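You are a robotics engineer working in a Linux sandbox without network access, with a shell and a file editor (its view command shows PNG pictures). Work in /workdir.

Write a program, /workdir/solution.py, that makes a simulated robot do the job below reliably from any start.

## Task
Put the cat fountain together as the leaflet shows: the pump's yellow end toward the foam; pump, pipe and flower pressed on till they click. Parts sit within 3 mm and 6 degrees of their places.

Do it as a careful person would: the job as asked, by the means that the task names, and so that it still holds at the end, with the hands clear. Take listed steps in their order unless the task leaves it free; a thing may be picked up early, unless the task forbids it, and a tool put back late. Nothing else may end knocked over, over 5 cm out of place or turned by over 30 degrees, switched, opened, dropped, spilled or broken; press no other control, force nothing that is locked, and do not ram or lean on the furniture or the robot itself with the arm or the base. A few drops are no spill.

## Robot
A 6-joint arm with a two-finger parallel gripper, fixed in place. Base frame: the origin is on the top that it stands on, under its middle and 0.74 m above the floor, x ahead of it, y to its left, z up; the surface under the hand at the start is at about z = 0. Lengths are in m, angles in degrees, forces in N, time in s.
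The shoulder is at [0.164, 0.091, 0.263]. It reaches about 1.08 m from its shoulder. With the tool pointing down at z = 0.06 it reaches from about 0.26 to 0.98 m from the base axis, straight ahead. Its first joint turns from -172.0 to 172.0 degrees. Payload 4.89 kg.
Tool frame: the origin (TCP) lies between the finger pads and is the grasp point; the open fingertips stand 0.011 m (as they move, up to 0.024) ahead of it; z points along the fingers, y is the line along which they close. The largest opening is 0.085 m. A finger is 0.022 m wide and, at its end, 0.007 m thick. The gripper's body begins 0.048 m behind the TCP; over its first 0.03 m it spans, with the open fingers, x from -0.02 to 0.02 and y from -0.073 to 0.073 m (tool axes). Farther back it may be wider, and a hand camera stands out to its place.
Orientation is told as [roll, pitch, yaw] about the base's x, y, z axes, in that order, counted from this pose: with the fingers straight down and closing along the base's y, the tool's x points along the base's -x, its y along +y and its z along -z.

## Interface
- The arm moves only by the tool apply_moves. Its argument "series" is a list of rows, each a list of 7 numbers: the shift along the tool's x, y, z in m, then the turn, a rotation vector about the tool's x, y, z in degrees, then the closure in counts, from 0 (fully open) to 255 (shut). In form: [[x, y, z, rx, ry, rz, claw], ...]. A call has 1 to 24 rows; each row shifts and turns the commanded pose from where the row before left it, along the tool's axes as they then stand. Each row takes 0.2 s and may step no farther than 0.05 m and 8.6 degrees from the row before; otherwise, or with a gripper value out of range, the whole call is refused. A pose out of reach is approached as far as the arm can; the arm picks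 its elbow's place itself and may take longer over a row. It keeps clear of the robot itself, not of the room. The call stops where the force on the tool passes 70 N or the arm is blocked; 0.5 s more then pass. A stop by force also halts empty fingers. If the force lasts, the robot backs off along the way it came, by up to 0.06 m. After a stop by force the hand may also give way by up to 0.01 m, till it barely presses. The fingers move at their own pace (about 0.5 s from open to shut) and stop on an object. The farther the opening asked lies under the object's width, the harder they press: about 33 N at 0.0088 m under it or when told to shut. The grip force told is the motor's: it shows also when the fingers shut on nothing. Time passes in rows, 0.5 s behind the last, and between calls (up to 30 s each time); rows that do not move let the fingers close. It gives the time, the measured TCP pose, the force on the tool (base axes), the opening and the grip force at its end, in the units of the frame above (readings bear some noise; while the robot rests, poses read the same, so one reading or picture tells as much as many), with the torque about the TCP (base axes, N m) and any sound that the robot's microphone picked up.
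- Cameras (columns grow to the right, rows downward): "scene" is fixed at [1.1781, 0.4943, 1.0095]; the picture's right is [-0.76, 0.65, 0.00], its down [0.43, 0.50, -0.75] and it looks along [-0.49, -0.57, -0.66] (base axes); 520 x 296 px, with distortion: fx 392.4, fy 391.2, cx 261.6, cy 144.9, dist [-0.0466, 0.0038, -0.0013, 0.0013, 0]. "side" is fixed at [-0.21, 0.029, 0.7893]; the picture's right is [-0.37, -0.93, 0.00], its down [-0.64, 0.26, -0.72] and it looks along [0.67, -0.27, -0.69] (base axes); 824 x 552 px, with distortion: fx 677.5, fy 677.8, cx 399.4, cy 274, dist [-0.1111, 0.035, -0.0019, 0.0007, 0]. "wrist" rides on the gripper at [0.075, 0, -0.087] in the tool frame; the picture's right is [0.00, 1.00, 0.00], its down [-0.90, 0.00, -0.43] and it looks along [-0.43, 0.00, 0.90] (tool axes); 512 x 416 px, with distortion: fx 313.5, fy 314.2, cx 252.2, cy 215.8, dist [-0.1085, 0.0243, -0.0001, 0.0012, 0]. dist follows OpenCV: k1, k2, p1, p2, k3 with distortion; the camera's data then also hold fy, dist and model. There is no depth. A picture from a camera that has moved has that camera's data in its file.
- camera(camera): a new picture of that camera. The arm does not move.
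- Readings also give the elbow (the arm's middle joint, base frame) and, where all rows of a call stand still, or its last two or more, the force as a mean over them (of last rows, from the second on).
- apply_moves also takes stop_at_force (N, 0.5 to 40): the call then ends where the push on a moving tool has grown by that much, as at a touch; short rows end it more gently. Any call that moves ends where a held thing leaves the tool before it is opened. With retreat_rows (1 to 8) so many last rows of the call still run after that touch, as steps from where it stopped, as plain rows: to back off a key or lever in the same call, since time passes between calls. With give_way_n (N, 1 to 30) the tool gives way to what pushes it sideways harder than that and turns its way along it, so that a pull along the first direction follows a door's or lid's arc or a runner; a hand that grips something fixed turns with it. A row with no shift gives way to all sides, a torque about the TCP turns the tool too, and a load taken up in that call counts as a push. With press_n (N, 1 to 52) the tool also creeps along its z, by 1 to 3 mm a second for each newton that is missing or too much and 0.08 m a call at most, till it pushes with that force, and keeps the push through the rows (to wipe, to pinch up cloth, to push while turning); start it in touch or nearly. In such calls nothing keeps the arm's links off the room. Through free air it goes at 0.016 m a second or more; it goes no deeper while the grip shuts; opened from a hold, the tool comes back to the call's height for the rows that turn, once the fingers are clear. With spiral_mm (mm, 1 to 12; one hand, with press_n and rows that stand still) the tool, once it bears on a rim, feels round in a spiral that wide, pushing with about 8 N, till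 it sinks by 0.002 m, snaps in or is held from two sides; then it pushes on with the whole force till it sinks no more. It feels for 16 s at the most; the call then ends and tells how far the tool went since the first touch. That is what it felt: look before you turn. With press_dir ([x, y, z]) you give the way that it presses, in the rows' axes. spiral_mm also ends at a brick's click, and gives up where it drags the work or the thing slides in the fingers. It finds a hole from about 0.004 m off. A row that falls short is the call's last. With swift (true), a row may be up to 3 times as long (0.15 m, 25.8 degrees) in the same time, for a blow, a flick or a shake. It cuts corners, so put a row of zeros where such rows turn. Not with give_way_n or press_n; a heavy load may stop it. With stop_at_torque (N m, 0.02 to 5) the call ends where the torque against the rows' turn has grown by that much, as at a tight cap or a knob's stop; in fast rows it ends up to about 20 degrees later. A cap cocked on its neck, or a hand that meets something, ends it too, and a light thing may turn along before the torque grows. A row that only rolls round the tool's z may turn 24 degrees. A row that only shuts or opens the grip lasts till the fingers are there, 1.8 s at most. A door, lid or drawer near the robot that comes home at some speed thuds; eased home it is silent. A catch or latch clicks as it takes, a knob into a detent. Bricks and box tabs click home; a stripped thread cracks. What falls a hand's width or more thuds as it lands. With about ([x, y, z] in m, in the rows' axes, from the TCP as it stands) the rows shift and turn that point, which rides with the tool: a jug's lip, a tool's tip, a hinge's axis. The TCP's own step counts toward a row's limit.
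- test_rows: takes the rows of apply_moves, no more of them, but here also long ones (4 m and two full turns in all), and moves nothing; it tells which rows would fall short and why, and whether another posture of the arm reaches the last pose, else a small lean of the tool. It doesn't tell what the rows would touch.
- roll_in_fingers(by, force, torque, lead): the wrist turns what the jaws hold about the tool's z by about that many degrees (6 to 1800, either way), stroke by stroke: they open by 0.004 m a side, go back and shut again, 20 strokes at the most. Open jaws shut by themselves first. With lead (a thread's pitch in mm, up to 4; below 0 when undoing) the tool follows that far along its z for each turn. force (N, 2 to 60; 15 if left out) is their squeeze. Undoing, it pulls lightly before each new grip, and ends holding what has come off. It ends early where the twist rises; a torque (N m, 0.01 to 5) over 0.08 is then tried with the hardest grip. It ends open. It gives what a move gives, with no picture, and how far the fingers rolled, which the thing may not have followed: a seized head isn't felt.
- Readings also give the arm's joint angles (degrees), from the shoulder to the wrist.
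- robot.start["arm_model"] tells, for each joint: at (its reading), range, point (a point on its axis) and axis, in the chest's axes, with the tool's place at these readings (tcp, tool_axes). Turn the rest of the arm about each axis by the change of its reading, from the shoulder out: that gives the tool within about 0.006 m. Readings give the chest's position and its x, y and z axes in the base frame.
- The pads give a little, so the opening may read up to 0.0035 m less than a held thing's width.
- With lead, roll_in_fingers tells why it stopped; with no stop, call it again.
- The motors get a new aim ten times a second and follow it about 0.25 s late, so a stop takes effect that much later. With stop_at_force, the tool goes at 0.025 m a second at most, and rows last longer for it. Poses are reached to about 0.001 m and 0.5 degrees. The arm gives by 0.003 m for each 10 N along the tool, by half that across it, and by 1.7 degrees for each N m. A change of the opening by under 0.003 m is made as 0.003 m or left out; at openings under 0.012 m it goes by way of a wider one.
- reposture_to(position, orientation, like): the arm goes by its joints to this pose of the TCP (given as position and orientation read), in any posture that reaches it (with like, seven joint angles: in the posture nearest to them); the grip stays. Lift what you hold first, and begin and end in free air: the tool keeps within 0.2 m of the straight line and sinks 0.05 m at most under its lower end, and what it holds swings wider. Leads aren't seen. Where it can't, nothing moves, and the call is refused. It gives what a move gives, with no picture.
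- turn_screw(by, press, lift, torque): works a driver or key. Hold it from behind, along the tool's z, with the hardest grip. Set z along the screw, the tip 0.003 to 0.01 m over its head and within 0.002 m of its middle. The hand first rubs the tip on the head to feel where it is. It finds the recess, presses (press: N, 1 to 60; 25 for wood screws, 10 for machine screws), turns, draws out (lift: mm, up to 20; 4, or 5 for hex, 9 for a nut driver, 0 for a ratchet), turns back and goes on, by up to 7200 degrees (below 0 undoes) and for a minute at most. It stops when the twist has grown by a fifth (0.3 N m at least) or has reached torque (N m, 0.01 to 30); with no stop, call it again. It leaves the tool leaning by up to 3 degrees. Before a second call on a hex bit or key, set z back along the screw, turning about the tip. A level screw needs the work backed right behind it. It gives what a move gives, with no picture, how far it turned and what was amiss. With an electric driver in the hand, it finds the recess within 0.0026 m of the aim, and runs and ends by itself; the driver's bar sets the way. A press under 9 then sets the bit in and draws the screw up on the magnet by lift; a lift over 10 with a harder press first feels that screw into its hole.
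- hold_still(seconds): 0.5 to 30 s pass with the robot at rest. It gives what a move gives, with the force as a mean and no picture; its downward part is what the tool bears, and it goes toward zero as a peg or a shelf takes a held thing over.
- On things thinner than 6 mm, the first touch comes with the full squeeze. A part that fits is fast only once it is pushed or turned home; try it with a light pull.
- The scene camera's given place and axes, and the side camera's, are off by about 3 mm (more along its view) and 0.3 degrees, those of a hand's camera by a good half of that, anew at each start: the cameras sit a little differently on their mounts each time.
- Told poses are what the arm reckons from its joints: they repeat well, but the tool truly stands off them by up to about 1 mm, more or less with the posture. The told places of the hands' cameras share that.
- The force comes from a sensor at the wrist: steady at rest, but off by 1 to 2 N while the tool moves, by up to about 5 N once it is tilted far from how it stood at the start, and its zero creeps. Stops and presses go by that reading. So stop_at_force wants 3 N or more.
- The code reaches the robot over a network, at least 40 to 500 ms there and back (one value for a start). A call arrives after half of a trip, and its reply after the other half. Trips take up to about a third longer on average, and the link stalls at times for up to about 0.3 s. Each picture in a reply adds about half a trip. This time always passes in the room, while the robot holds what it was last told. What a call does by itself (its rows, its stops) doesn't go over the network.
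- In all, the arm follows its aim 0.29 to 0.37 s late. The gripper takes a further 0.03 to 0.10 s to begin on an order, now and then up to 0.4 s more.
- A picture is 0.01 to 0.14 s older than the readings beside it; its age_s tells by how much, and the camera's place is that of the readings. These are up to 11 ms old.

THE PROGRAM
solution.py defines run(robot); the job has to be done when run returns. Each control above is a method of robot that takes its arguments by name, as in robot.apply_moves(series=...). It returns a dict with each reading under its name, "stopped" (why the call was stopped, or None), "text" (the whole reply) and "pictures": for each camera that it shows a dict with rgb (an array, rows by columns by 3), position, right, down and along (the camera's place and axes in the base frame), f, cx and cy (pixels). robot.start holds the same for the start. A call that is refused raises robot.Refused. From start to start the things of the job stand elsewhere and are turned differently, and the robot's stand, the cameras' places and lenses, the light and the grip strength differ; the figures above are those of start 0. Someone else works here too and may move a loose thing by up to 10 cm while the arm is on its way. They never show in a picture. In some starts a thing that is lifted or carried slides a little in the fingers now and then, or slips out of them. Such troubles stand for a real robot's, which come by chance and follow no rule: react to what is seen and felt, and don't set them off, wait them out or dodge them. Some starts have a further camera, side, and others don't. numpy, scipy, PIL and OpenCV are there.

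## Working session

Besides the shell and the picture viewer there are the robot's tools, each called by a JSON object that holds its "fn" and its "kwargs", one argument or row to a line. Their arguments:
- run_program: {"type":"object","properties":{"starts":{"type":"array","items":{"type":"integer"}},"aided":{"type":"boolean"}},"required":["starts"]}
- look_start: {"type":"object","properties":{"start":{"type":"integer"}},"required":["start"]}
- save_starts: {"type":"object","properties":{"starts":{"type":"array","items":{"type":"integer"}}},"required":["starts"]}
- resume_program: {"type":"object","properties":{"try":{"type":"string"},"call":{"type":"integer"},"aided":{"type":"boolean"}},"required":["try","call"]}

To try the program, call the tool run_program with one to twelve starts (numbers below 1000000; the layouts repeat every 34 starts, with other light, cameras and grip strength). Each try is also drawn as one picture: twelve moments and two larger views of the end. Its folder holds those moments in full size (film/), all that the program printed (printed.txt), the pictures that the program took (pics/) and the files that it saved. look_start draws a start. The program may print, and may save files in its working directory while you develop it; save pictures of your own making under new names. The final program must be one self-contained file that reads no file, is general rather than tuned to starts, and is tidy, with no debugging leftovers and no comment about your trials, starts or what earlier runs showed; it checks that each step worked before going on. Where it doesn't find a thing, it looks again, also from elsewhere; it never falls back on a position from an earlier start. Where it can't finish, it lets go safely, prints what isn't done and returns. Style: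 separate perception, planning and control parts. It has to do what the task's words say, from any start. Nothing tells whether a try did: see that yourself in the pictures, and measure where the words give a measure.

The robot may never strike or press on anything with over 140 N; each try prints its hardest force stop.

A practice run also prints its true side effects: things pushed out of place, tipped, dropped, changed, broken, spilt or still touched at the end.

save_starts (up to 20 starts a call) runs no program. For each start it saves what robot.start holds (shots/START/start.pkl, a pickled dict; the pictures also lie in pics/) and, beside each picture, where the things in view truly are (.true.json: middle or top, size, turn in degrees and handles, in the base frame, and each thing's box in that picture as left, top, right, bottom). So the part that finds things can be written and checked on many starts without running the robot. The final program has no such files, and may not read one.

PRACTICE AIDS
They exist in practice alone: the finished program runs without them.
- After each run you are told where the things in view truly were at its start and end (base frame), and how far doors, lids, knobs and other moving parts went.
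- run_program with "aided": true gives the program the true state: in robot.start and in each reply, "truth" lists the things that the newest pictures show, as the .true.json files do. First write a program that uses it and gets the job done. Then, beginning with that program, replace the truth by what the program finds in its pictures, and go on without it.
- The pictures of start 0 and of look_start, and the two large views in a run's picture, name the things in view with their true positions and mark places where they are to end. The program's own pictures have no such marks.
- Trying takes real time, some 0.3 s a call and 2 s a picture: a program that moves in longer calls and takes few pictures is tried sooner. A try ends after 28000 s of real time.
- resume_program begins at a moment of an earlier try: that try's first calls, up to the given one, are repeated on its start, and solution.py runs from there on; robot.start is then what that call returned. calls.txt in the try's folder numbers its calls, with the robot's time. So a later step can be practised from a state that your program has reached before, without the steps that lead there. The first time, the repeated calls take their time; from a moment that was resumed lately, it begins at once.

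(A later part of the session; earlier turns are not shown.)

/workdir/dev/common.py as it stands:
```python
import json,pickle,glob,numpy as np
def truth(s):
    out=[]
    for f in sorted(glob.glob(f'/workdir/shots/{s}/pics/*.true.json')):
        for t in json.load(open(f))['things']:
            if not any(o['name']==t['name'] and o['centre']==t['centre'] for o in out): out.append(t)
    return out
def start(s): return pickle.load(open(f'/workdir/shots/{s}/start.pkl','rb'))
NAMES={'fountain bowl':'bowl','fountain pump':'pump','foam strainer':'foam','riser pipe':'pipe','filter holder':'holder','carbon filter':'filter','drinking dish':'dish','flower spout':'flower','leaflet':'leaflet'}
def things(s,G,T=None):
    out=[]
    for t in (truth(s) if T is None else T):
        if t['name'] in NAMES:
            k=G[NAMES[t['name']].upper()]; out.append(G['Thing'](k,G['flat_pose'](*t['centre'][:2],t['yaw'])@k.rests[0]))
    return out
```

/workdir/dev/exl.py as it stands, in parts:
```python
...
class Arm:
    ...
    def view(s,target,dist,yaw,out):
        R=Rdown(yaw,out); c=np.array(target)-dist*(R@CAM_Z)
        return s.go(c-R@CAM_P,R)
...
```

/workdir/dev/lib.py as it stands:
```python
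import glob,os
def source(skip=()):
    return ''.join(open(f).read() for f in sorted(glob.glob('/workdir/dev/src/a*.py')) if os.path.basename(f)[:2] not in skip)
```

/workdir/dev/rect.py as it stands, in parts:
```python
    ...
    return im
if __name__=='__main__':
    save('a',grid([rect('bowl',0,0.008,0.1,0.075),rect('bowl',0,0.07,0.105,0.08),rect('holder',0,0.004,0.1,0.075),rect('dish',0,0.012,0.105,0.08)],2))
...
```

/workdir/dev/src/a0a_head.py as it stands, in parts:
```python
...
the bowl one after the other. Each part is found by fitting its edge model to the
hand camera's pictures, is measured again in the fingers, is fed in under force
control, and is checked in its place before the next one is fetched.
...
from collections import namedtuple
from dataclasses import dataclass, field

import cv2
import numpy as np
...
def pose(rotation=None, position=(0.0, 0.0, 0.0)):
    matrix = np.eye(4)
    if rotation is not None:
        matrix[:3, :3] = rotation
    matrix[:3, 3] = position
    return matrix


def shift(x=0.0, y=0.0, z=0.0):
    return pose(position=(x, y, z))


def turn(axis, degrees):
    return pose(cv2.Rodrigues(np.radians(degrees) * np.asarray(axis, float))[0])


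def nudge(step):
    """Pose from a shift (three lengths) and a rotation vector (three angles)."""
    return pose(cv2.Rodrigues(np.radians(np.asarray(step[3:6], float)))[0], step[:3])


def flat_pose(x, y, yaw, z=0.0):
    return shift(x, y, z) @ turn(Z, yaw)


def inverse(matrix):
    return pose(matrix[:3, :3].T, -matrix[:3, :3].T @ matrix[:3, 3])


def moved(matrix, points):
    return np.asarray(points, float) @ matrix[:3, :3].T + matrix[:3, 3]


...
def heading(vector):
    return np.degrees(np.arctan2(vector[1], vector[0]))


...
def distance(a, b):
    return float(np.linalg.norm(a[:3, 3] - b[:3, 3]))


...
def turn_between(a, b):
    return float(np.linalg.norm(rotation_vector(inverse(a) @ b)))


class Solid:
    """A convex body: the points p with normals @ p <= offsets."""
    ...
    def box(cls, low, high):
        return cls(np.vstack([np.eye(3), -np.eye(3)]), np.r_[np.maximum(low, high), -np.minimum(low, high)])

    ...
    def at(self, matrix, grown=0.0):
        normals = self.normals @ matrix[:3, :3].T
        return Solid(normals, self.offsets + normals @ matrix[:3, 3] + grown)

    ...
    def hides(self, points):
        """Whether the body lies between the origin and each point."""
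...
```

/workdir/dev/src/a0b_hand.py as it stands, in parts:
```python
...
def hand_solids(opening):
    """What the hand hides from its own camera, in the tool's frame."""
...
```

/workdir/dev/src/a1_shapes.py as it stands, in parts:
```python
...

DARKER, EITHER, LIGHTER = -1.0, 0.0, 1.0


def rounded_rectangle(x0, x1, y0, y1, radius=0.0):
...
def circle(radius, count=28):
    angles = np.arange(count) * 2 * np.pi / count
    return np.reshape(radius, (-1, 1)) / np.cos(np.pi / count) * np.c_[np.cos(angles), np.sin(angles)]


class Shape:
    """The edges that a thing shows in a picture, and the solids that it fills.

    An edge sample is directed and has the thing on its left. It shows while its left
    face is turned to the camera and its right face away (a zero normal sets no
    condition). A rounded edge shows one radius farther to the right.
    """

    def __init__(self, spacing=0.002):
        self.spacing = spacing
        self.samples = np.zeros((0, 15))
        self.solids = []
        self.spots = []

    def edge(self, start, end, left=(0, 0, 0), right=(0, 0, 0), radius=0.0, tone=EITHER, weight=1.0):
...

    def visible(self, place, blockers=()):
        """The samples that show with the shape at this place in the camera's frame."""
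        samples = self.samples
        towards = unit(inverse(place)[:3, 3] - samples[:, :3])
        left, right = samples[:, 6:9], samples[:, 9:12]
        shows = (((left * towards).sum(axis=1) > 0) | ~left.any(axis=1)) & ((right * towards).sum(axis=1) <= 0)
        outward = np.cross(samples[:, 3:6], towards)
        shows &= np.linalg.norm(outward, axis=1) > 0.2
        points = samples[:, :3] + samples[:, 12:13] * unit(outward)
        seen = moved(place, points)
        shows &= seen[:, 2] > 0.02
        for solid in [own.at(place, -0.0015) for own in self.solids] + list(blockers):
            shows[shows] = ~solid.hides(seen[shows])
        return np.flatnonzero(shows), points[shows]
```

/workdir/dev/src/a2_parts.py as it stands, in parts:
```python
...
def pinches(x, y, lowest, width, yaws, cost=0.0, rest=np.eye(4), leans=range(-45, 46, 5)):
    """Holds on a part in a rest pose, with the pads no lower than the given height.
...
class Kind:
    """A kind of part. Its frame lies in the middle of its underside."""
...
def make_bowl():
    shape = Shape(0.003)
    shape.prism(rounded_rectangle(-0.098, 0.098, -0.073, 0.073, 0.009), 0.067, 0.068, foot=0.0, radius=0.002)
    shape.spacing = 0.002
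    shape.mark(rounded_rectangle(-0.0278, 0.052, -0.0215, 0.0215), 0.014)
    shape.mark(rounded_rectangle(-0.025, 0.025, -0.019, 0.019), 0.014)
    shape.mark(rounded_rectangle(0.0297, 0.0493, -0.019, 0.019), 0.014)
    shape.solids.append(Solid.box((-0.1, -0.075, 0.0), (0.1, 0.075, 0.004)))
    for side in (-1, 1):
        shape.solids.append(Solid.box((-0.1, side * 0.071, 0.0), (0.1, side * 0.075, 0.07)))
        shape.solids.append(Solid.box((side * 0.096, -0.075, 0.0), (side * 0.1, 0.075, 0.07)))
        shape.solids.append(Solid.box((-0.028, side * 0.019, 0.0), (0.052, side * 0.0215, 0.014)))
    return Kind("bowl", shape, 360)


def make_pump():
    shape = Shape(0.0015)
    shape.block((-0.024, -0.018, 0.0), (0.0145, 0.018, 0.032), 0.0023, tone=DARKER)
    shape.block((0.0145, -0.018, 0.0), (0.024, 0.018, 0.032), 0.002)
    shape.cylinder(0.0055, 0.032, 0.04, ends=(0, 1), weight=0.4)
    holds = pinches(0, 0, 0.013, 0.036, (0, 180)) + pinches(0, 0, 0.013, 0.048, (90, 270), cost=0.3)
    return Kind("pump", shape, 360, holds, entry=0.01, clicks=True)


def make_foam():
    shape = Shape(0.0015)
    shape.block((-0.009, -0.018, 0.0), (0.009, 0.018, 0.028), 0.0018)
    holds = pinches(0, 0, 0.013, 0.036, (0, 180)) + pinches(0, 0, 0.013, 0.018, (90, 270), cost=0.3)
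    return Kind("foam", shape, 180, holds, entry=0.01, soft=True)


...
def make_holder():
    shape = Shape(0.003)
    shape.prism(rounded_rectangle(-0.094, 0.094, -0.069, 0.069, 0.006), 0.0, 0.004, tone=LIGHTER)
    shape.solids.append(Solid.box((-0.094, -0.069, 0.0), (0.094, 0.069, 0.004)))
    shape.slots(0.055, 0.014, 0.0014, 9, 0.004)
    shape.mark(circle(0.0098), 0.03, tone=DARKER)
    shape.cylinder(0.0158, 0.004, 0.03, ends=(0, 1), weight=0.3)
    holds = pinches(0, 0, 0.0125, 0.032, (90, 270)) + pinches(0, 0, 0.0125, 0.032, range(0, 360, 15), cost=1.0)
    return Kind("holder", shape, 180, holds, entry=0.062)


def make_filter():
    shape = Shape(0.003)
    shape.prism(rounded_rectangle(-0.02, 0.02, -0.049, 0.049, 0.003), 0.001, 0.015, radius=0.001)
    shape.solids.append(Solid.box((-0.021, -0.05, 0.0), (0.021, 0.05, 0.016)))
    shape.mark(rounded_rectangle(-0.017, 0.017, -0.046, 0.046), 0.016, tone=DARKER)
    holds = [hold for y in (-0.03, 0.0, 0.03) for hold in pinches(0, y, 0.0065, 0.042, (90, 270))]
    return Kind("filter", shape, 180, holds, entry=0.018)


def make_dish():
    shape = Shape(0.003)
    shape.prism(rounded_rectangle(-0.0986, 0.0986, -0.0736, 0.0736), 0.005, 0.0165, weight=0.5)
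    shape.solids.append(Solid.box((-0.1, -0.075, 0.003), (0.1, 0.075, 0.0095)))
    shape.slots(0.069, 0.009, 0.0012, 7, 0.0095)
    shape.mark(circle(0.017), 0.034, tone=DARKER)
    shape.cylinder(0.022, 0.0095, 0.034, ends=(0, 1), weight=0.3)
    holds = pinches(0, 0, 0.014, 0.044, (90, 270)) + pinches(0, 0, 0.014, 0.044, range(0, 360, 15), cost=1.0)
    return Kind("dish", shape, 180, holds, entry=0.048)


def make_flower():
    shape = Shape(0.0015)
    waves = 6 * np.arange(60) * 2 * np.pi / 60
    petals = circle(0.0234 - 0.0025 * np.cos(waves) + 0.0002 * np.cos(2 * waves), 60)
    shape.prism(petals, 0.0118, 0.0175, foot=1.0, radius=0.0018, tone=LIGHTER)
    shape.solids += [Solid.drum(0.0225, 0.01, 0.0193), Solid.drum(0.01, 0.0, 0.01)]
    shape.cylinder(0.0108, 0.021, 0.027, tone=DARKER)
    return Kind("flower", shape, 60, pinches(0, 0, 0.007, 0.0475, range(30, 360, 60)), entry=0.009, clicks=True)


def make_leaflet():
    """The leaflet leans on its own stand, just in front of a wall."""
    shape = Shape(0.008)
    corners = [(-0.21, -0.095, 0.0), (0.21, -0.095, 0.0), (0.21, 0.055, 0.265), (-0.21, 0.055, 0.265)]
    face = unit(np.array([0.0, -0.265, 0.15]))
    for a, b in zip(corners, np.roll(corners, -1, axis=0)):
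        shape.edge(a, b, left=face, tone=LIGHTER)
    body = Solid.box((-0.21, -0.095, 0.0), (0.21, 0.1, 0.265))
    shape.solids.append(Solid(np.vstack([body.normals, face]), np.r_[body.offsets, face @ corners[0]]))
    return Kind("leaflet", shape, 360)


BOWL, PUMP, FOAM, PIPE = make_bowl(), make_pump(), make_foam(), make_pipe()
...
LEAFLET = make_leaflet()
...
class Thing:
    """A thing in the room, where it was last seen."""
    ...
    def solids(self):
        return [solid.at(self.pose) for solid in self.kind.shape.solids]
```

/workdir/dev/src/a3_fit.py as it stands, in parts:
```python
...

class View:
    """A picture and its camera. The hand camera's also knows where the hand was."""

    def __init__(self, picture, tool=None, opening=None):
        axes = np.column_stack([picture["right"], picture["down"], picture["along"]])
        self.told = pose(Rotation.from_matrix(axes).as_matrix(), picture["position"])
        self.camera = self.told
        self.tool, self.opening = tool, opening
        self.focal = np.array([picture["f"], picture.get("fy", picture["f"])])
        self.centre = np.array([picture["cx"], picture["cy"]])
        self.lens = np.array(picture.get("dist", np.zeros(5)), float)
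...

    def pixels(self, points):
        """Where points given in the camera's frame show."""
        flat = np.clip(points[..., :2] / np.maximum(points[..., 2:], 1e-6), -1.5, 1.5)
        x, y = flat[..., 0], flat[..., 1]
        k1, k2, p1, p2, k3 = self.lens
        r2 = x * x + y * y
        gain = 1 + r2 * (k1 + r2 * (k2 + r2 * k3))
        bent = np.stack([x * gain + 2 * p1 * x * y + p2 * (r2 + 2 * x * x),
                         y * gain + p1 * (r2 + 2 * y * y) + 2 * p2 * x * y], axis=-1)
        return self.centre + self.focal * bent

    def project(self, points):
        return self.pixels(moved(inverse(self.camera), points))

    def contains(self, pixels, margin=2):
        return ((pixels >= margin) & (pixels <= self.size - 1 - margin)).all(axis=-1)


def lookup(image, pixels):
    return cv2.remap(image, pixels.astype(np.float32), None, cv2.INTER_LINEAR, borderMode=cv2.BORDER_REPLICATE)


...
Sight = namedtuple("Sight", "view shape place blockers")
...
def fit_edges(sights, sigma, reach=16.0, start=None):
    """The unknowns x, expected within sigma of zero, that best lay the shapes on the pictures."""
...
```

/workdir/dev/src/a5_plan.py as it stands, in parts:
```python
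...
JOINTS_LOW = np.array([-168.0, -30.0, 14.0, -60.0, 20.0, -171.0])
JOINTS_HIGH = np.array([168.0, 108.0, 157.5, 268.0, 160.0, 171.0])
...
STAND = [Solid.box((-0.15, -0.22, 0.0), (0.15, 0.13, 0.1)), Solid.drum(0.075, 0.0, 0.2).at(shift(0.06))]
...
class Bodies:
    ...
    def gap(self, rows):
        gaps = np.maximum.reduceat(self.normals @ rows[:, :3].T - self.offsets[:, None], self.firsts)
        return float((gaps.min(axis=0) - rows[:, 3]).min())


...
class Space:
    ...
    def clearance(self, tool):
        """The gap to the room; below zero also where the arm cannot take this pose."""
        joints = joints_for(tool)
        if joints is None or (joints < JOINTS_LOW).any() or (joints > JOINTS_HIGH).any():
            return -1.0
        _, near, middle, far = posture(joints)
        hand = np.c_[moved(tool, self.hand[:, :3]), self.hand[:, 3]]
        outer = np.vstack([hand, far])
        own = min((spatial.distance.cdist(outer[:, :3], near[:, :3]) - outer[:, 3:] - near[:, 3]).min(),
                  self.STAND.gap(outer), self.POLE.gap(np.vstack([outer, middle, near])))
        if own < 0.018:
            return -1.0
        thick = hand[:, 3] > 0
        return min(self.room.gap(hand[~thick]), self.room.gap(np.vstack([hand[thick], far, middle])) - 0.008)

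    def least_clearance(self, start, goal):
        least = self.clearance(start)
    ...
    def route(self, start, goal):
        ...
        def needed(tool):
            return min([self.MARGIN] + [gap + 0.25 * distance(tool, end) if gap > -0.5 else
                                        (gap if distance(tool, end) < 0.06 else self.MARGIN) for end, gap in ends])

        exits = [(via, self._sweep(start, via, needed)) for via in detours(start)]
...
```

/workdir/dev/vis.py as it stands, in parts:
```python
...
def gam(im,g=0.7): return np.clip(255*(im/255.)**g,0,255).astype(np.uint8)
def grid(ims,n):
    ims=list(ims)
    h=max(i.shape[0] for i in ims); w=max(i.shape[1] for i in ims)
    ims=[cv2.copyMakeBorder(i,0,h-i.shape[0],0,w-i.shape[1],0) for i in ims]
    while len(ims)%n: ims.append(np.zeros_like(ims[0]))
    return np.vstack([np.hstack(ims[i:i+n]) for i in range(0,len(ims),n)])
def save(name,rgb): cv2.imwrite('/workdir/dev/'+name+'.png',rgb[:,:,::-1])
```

View /workdir/dev/a.png

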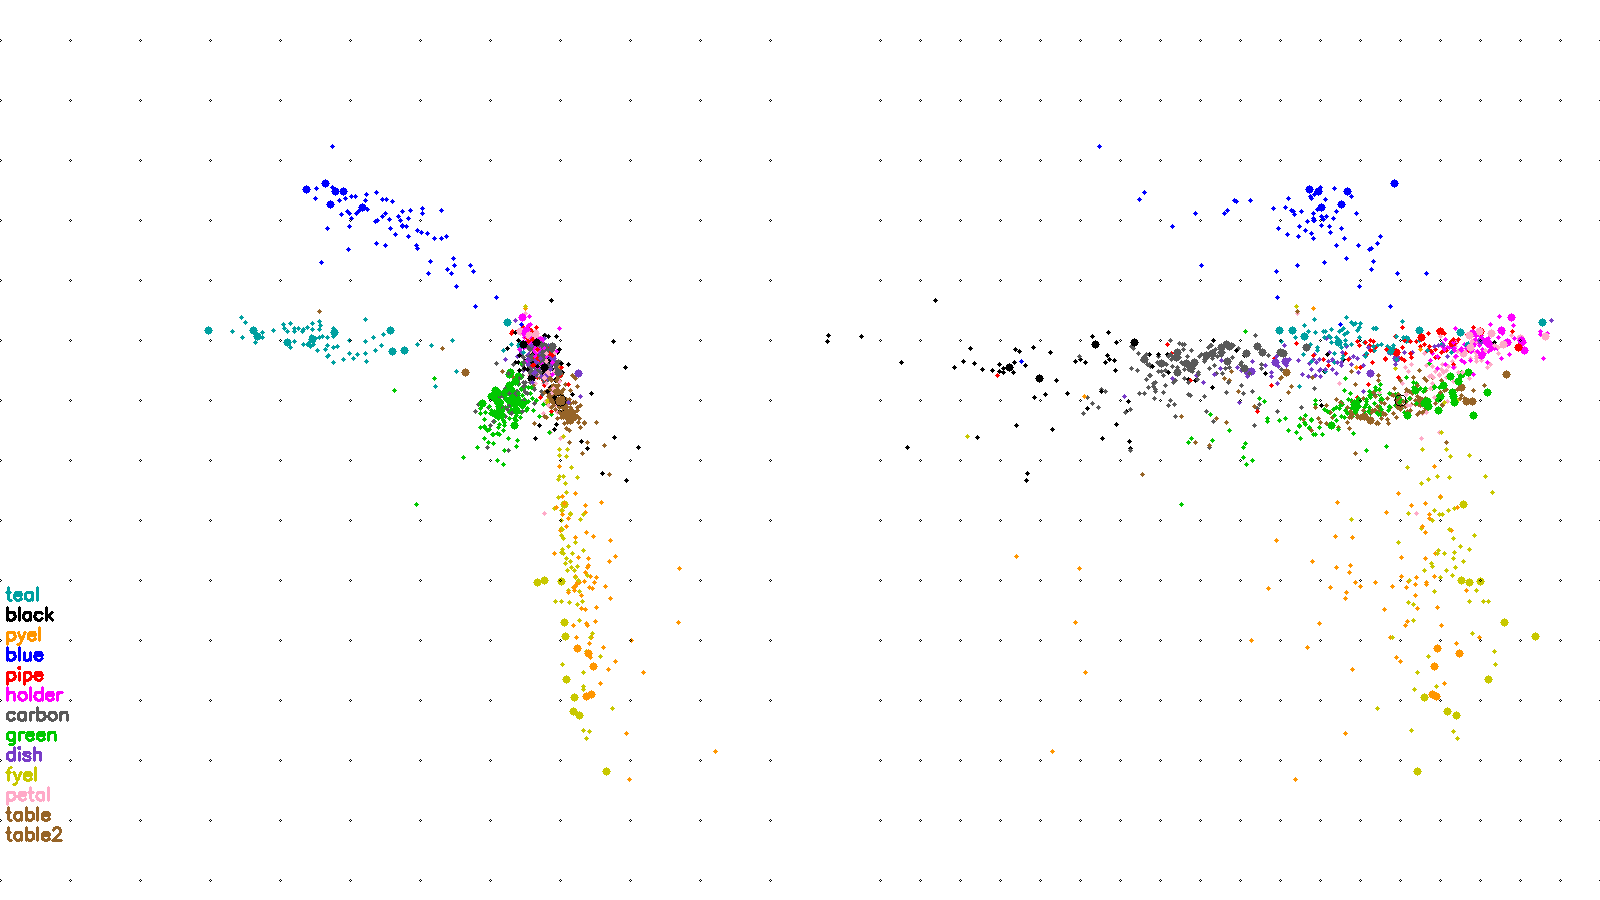

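```bash
cd /workdir/dev; python3 - <<'E'
p='src/a1_shapes.py'; s=open(p).read()
s=s.replace('''DARKER, EITHER, LIGHTER = -1.0, 0.0, 1.0
''','''DARKER, EITHER, LIGHTER = -1.0, 0.0, 1.0
TEAL, BLUE, YELLOW, GREEN, DARK, PALE, BARE = range(7)
''')
s=s.replace("        self.spots = []\n","        self.spots = {}\n")
s=s.replace('''    """The edges that a thing shows in a picture, and the solids that it fills.
''','''    """The edges and colours that a thing shows in a picture, and the solids that it fills.
''')
s=s.replace('''    def visible(self''','''    def paint(self, colour, xs, ys, zs):
        points = np.array(list(itertools.product(xs, ys, zs)))
        self.spots[colour] = np.vstack([self.spots.get(colour, points[:0]), points])

    def visible(self''')
open(p,'w').write(s)
p='src/a2_parts.py'; s=open(p).read()
s=s.replace('''    return Kind("bowl"''','''    shape.paint(TEAL, (-0.07, -0.04, 0.07), (-0.04, 0.04), [0.004])
    shape.paint(TEAL, (-0.07, 0.0, 0.07), (-0.073, 0.073), [0.068])
    return Kind("bowl"''')
s=s.replace('''    holds = pinches(0, 0, 0.013, 0.036, (0, 180)) + pinches(0, 0, 0.013, 0.048''','''    shape.paint(DARK, (-0.018, -0.006, 0.008), (-0.012, 0.012), [0.032])
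    shape.paint(YELLOW, [0.0195], (-0.011, 0.0, 0.011), [0.032])
    holds = pinches(0, 0, 0.013, 0.036, (0, 180)) + pinches(0, 0, 0.013, 0.048''')
s=s.replace('''    holds = pinches(0, 0, 0.013, 0.036, (0, 180)) + pinches(0, 0, 0.013, 0.018''','''    shape.paint(BLUE, (-0.005, 0.005), (-0.013, 0.0, 0.013), [0.028])
    holds = pinches(0, 0, 0.013, 0.036, (0, 180)) + pinches(0, 0, 0.013, 0.018''')
s=s.replace('''    lying = ''','''    shape.paint(PALE, [-0.005], (-0.004, 0.004), (0.005, 0.02, 0.035, 0.05, 0.06))
    lying = ''')
s=s.replace('''    holds = pinches(0, 0, 0.0125''','''    shape.paint(PALE, (-0.085, -0.025, 0.025, 0.085), (-0.06, 0.06), [0.004])
    holds = pinches(0, 0, 0.0125''')
s=s.replace('''    holds = [hold for y in''','''    shape.paint(DARK, (-0.01, 0.01), (-0.036, 0.0, 0.036), [0.016])
    shape.paint(GREEN, (-0.019, 0.019), (-0.04, -0.015, 0.015, 0.04), [0.016])
    holds = [hold for y in''')
s=s.replace('''    holds = pinches(0, 0, 0.014, 0.044, (90''','''    shape.paint(PALE, (-0.08, -0.04, 0.04, 0.08), (-0.05, 0.05), [0.0095])
    holds = pinches(0, 0, 0.014, 0.044, (90''')
s=s.replace('''    return Kind("flower"''','''    shape.paint(YELLOW, (-0.004, 0.004), (-0.004, 0.004), [0.027])
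    shape.paint(PALE, (-0.016, 0.016), (-0.009, 0.009), [0.0193])
    shape.paint(PALE, [0.0], (-0.019, 0.019), [0.0193])
    return Kind("flower"''')
s=s.replace('''    body = Solid.box((-0.21''','''    for up in np.linspace(0.03, 0.97, 8):
        shape.paint(PALE, (-0.2, 0.2) if 0.1 < up < 0.9 else np.linspace(-0.2, 0.2, 8), [0.15 * up - 0.095], [0.265 * up])
    body = Solid.box((-0.21''')
open(p,'w').write(s)
p='src/a3_fit.py'; s=open(p).read()
s=s.replace('''class View:
    """A picture and its camera. The hand camera's also knows where the hand was."""
''','''def ramp(values, start, end):
    return np.clip((values - start) / (end - start), 0.0, 1.0)


def colour_maps(rgb):
    """How well each pixel fits each colour, judged against the beige of the table."""
    logs = np.log(rgb + 6)
    red, blue, light = logs[..., 0] - logs[..., 1], logs[..., 2] - logs[..., 1], logs[..., 1]
    table = (red > 0) & (red < 0.22) & (blue > -0.42) & (blue < -0.11) & (light > 3.8)
    usual = [np.median(channel[table]) for channel in (red, blue, light)] if table.mean() > 0.05 else (0.09, -0.24, 5.0)
    red, blue, light = red - usual[0], blue - usual[1], light - usual[2]
    return [ramp(red, -0.14, -0.3) * ramp(blue, 0.5, 0.38),
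            ramp(blue, 0.28, 0.42) * ramp(red, -0.1, -0.2),
            ramp(blue, -0.1, -0.3) * ramp(red, 0.3, 0.18),
            ramp(red, -0.03, -0.1) * ramp(blue, 0.2, 0.1) * ramp(red, -0.4, -0.3),
            ramp(light, -0.2, -0.6) * ramp(red, -0.4, -0.25),
            ramp(blue, 0.03, 0.1) * ramp(red, -0.3, -0.2) * ramp(light, -1.5, -1.0),
            ramp(np.hypot(red, blue), 0.14, 0.07)]


class View:
    """A picture and its camera. The hand camera's also knows where the hand was."""
''')
s=s.replace('''    def pixels(self, points):''','''    @cached_property
    def colours(self):
        return colour_maps(cv2.GaussianBlur(self.rgb, (0, 0), 0.7))

    def blockers(self, solids=()):
        """These solids of the room, and the hand if the camera rides on it, in the camera's frame."""
        to_camera = inverse(self.camera)
        hand = [] if self.tool is None else [solid.at(self.tool) for solid in hand_solids(self.opening)]
        return [solid.at(to_camera) for solid in hand + list(solids)]

    def pixels(self, points):''')
open(p,'w').write(s)
p='src/a0a_head.py'; s=open(p).read()
s=s.replace("from dataclasses import dataclass, field\n","from dataclasses import dataclass, field\nfrom functools import cached_property\n")
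open(p,'w').write(s)
p='src/a5_plan.py'; s=open(p).read()
s=s.replace('''        if joints is None or (joints < JOINTS_LOW).any() or (joints > JOINTS_HIGH).any():
            return -1.0
''','''        if joints is None:
            return -1.0
        slack = 0.01 * min((joints - JOINTS_LOW).min(), (JOINTS_HIGH - joints).min())
''')
s=s.replace('''        if own < 0.018:
            return -1.0
        thick = hand[:, 3] > 0
        return min(self.room.gap(hand[~thick]), self.room.gap(np.vstack([hand[thick], far, middle])) - 0.008)
''','''        thick = hand[:, 3] > 0
        return min(slack, own - 0.016, self.room.gap(hand[~thick]),
                   self.room.gap(np.vstack([hand[thick], far, middle])) - 0.008)
''')
s=s.replace('''            return min([self.MARGIN] + [gap + 0.25 * distance(tool, end) if gap > -0.5 else
                                        (gap if distance(tool, end) < 0.06 else self.MARGIN) for end, gap in ends])
''','''            return min([self.MARGIN] + [gap + 0.15 * distance(tool, end) for end, gap in ends])
''')
open(p,'w').write(s)
E
cat > src/a4_find.py <<'E'
# ======================================================================================
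# Perception: finding things
# ======================================================================================

Found = namedtuple("Found", "pose score")
LYING = (0.005, 0.005, 0.0004, 0.2, 0.2, 6.0)


def colour_match(means):
    return np.prod([0.2 + 0.8 * mean for mean in means], axis=0)


def colours_seen(view, shape, where, solids=()):
    """How well the picture has the shape's colours at this pose, from 0.2 or less up to 1."""
    means, blockers = [], view.blockers(solids)
    for colour, spots in shape.spots.items():
        points = moved(inverse(view.camera) @ where, spots)
        pixels = view.pixels(points)
        shows = view.contains(pixels) & ~np.any([solid.hides(points) for solid in blockers] or [False], axis=0)
        means.append(lookup(view.colours[colour], pixels[None, shows]).mean() if shows.any() else 0.6)
    return float(colour_match(means))


def refit(view, shape, guess, sigma, solids=(), pivot=None, reach=12.0):
    """The pose near the guess that fits the picture; sigma is told along and about the pivot's axes."""
    pivot = pose(position=guess[:3, 3]) if pivot is None else pivot
    before, after = inverse(view.camera) @ pivot, inverse(pivot) @ guess
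    fit = fit_edges([Sight(view, shape, lambda x: before @ nudge(x) @ after, view.blockers(solids))], sigma, reach)
    return Found(pivot @ nudge(fit.x) @ after, fit.score)


class Overhead:
    """A picture redrawn on level planes as if seen from above, to slide the shapes over."""

    DIRECTIONS, UNSEEN = 8, 0.3

    def __init__(self, view, centre, half_width, cell, solids=()):
        self.view, self.cell, self.solids, self.layers = view, cell, solids, {}
        steps = np.arange(-half_width, half_width, 4 * cell)
        points = np.stack(np.meshgrid(centre[0] + steps, centre[1] + steps, [0.02]), axis=-1).reshape(-1, 3)
        seen = moved(inverse(view.camera), points)
        shows = view.contains(view.pixels(seen)) & (seen[:, 2] > 0)
        low, high = (points[shows].min(axis=0), points[shows].max(axis=0)) if shows.any() else (points[0], points[0])
        self.xs, self.ys = (np.arange(low[axis], high[axis] + 2 * cell, cell) for axis in (0, 1))
        columns, rows = np.meshgrid(*(np.arange(0.0, size, 4) + 1.5 for size in view.size))
        rays = np.stack([columns, rows], axis=-1).reshape(-1, 1, 2)
        lens = np.array([[view.focal[0], 0, view.centre[0]], [0, view.focal[1], view.centre[1]], [0, 0, 1]])
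        rays = np.c_[cv2.undistortPoints(rays, lens, view.lens)[:, 0], np.ones(len(rays))]
        rays *= (view.camera[2, 3] / np.maximum(-rays @ view.camera[2, :3], 0.05))[:, None]
        hidden = np.any([solid.hides(rays) for solid in view.blockers(solids)] or [np.zeros(len(rays))], axis=0)
        self.open = cv2.resize(1 - hidden.reshape(rows.shape).astype(np.float32), tuple(map(int, view.size)))

    def layer(self, z):
        """Maps of the edges by direction, and of the colours, on the plane nearest to this height."""
        level = round(z / (2 * self.cell))
        if level not in self.layers:
            points = np.stack(np.meshgrid(self.xs, self.ys, [level * 2 * self.cell]), axis=-1)[:, :, 0]
            pixels = self.view.project(points)
            shows = (self.view.contains(pixels, 3) & (lookup(self.open, pixels) > 0.9)).astype(np.float32)
            image = cv2.GaussianBlur(lookup(self.view.rgb, pixels), (0, 0), 0.8)
            gx, gy = (cv2.Sobel(image, cv2.CV_32F, dx, 1 - dx, scale=0.125) for dx in (1, 0))
            xx, xy, yy = ((a * b).mean(axis=2) for a, b in ((gx, gx), (gx, gy), (gy, gy)))
            edges = []
            for angle in np.arange(self.DIRECTIONS) * 2 * np.pi / self.DIRECTIONS:
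                normal = (xx + yy) / 2 - float(np.cos(angle)) * (xx - yy) / 2 - float(np.sin(angle)) * xy
                steep = np.maximum(0, np.sqrt(np.maximum(0, 5 * normal - 4 * (xx + yy))) - self.view.grain)
                edges.append(cv2.GaussianBlur(steep / (steep + 2.0 + 2 * self.view.grain), (0, 0), 0.9))
            edges = [edge - 0.5 * across for edge, across in zip(edges, np.roll(edges, self.DIRECTIONS // 2, axis=0))]
            colours = [lookup(colour, pixels) for colour in self.view.colours]
            self.layers[level] = [shows * (chart - self.UNSEEN / 2) for chart in edges + colours]
        return self.layers[level]

    def _mean(self, points, charts):
        """For every cell, the mean of the charts at these offsets from it."""
        total = np.zeros((len(self.ys), len(self.xs)), np.float32)
        height, width = total.shape
        for (x, y, z), chart in zip(points, charts):
            dx, dy = round(x / self.cell), round(y / self.cell)
            if abs(dx) < width and abs(dy) < height:
                total[max(0, -dy):height - max(0, dy), max(0, -dx):width - max(0, dx)] += \
                    self.layer(z)[chart][max(0, dy):height + min(0, dy), max(0, dx):width + min(0, dx)]
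        return total / len(points) + self.UNSEEN / 2

    def candidates(self, kind, rest, count):
        """The likeliest poses of a kind that lies in this rest pose."""
        index, points = kind.shape.visible(POINTING_DOWN @ shift(z=-0.6) @ rest)
        samples = kind.shape.samples[index]
        some = np.searchsorted(np.cumsum(samples[:, 14]), (np.arange(64) + 0.5) / 64 * samples[:, 14].sum())
        radius = np.linalg.norm(moved(rest, points)[:, :2], axis=1).max()
        period = kind.period if rest[2, 2] > 0.99 else 360
        yaws = np.linspace(0, period, int(period / np.clip(np.degrees(2.5 * self.cell / radius), 3, 12)), False)
        scores = []
        for yaw in yaws:
            place = turn(Z, yaw) @ rest
            along = samples[some, 3:6] @ place[:3, :3].T
            charts = np.rint(heading(along.T) / 180 * self.DIRECTIONS).astype(int) % self.DIRECTIONS
            colours = [self._mean(moved(place, spots), [self.DIRECTIONS + colour] * len(spots))
                       for colour, spots in kind.shape.spots.items()]
            scores.append(self._mean(moved(place, points[some]), charts) * colour_match(colours))
        scores = np.array(scores)
        peaks = np.argwhere((scores == ndimage.maximum_filter(scores, (5, 9, 9), mode=("wrap", "nearest", "nearest")))
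                            & (scores > max(0.05, 0.5 * scores.max())))
        peaks = peaks[np.argsort(-scores[tuple(peaks.T)])[:count]]
        return [flat_pose(self.xs[x], self.ys[y], yaws[yaw]) @ rest for yaw, y, x in peaks]

    def find(self, kind, count=4, rests=None):
        """Sightings of a kind on the table, the best first."""
        found = []
        for rest in rests or kind.rests[:1]:
            for guess in self.candidates(kind, rest, count):
                sigma = np.array(LYING) * (self.cell / 0.003, self.cell / 0.003, 1, 1, 1, 0.7)
                where, score = refit(self.view, kind.shape, guess, sigma, self.solids, guess @ inverse(rest), 8.0)
                found.append(Found(where, score * colours_seen(self.view, kind.shape, where, self.solids)))
        return sorted(found, key=lambda sighting: -sighting.score)


E
cat > t_find.py <<'E'
import lib; exec(lib.source())
from common import *
from vis import gam,grid,save
import time,pickle
def overlay(v,im,kind,P,c=(255,0,0)):
    i,p=kind.shape.visible(inverse(v.camera)@P)
    for u in v.project(moved(P,p)): cv2.circle(im,tuple(np.rint(u).astype(int)),0,c,-1)
if __name__=='__main__':
  ims=[];L={}
  for s in range(34):
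    d=start(s); T=things(s,globals()); v=View(d['pictures']['scene']); im=gam(v.rgb,.7).copy(); t=time.time()
    F=Overhead(v,(0.3,0),1.3,0.008).find(LEAFLET); t1=time.time()-t
    B=Overhead(v,(0.3,0),1.0,0.004,STAND+Thing(LEAFLET,F[0].pose).solids()).find(BOWL)
    o=[]
    for k,f in((LEAFLET,F),(BOWL,B)):
        tr=[x for x in T if x.kind is k]
        o.append((np.round([x.score for x in f],2).tolist(),[round(distance(tr[0].pose,f[0].pose)*1e3),round(turn_between(tr[0].pose,f[0].pose),1)] if tr else None))
        overlay(v,im,k,f[0].pose)
    L[s]=F[0].pose
    print(s,o,round(t1,1),round(time.time()-t,1)); ims.append(im)
  pickle.dump(L,open('leaflets.pkl','wb')); save('a',grid(ims[:18],3)); save('b',grid(ims[18:],3))
E
python3 t_find.py
```

```text
0 [([0.8, 0.35, 0.25, 0.0], None), ([0.45, 0.37], [4, 0.2])] 1.2 2.9
1 [([0.66, 0.26, 0.2, 0.0], None), ([0.49, 0.41], [12, 0.6])] 1.1 2.8
2 [([0.71, 0.31, 0.31, 0.25], [3, 0.7]), ([0.56, 0.55, 0.49, 0.37], [7, 178.9])] 1.2 3.1
3 [([0.65, 0.19, 0.07, 0.0], [13, 1.3]), ([0.61, 0.5], [2, 0.1])] 1.1 2.8
4 [([0.69, 0.0], [10, 0.4]), ([0.64, 0.51], [2, 0.7])] 0.9 2.4
5 [([0.38, 0.35, 0.35, 0.33], None), ([0.5, 0.44], [12, 0.4])] 1.4 3.3
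6 [([0.86, 0.24, 0.17, 0.0], [6, 0.2]), ([0.67, 0.53], [10, 1.0])] 1.0 2.6
7 [([0.83, 0.38, 0.0], None), ([0.4, 0.35, 0.26, 0.24], [7, 2.1])] 1.3 3.4
8 [([0.77, 0.22, 0.0], [10, 0.8]), ([0.61, 0.53], [2, 0.6])] 1.0 2.7
9 [([0.82, 0.25, 0.25, 0.0], None), ([0.56, 0.49], [6, 0.1])] 0.9 2.3
10 [([0.69, 0.13, 0.12, 0.06], None), ([0.44, 0.35, 0.19], [6, 0.1])] 1.1 2.9
11 [([0.85, 0.0], None), ([0.63, 0.52], [8, 0.6])] 0.9 2.3
12 [([0.77, 0.33, 0.27, 0.22], [1, 0.5]), ([0.57, 0.48, 0.26, 0.24], [4, 0.2])] 1.1 3.1
13 [([0.36, 0.36, 0.31, 0.21], None), ([0.45, 0.36, 0.16], [15, 1.4])] 1.1 2.6
14 [([0.7, 0.7, 0.0, 0.0], None), ([0.47, 0.39, 0.19, 0.19], [4, 0.6])] 1.1 2.8
15 [([0.81, 0.34, 0.25, 0.0], [6, 0.8]), ([0.6, 0.55], [4, 0.5])] 0.8 2.0
16 [([0.77], [2, 0.2]), ([0.58, 0.49], [6, 0.0])] 0.8 2.2
17 [([0.84, 0.34, 0.3, 0.27], None), ([0.5, 0.46], [5, 0.3])] 0.8 1.9
18 [([0.73, 0.45, 0.33, 0.31], None), ([0.46, 0.4, 0.08, 0.06], [12, 0.4])] 1.0 2.8
19 [([0.53], None), ([0.61, 0.52], [7, 0.6])] 0.8 2.3
20 [([0.43, 0.39, 0.38, 0.37], None), ([0.59, 0.48], [4, 0.3])] 1.4 3.4
21 [([0.67, 0.0], None), ([0.63, 0.51], [6, 0.2])] 1.0 2.7
22 [([0.8, 0.0, 0.0, 0.0], None), ([0.46, 0.44, 0.2, 0.18], [4, 179.4])] 1.4 3.5
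23 [([0.84, 0.36, 0.27, 0.26], None), ([0.64, 0.52, 0.26], [2, 0.1])] 0.9 2.6
24 [([0.81, 0.22], None), ([0.63, 0.52], [5, 0.8])] 0.9 2.4
25 [([0.81, 0.3, 0.2, 0.0], [9, 0.5]), ([0.61, 0.48], [3, 0.1])] 0.9 2.3
26 [([0.65, 0.19, 0.09], [10, 0.2]), ([0.55, 0.46], [7, 0.5])] 0.8 2.0
27 [([0.77, 0.37, 0.0, 0.0], [3, 0.4]), ([0.55, 0.48], [7, 0.2])] 1.2 3.0
28 [([0.58, 0.29, 0.24, 0.22], [5, 0.3]), ([0.52, 0.45, 0.28], [6, 0.3])] 1.0 2.5
29 [([0.78, 0.37, 0.34, 0.34], None), ([0.43, 0.42, 0.35, 0.27], [12, 3.7])] 1.2 3.2
30 [([0.33, 0.29, 0.28, 0.22], [679, 109.5]), ([0.53, 0.5], [4, 179.5])] 1.0 2.5
31 [([0.8, 0.28, 0.0], [7, 0.8]), ([0.59, 0.5, 0.23, 0.19], [3, 0.4])] 0.9 2.9
32 [([0.68, 0.13, 0.08, 0.0], None), ([0.57, 0.56], [8, 178.9])] 1.1 2.9
33 [([0.77, 0.29], [5, 0.3]), ([0.59, 0.5], [0, 0.8])] 0.8 2.1
```

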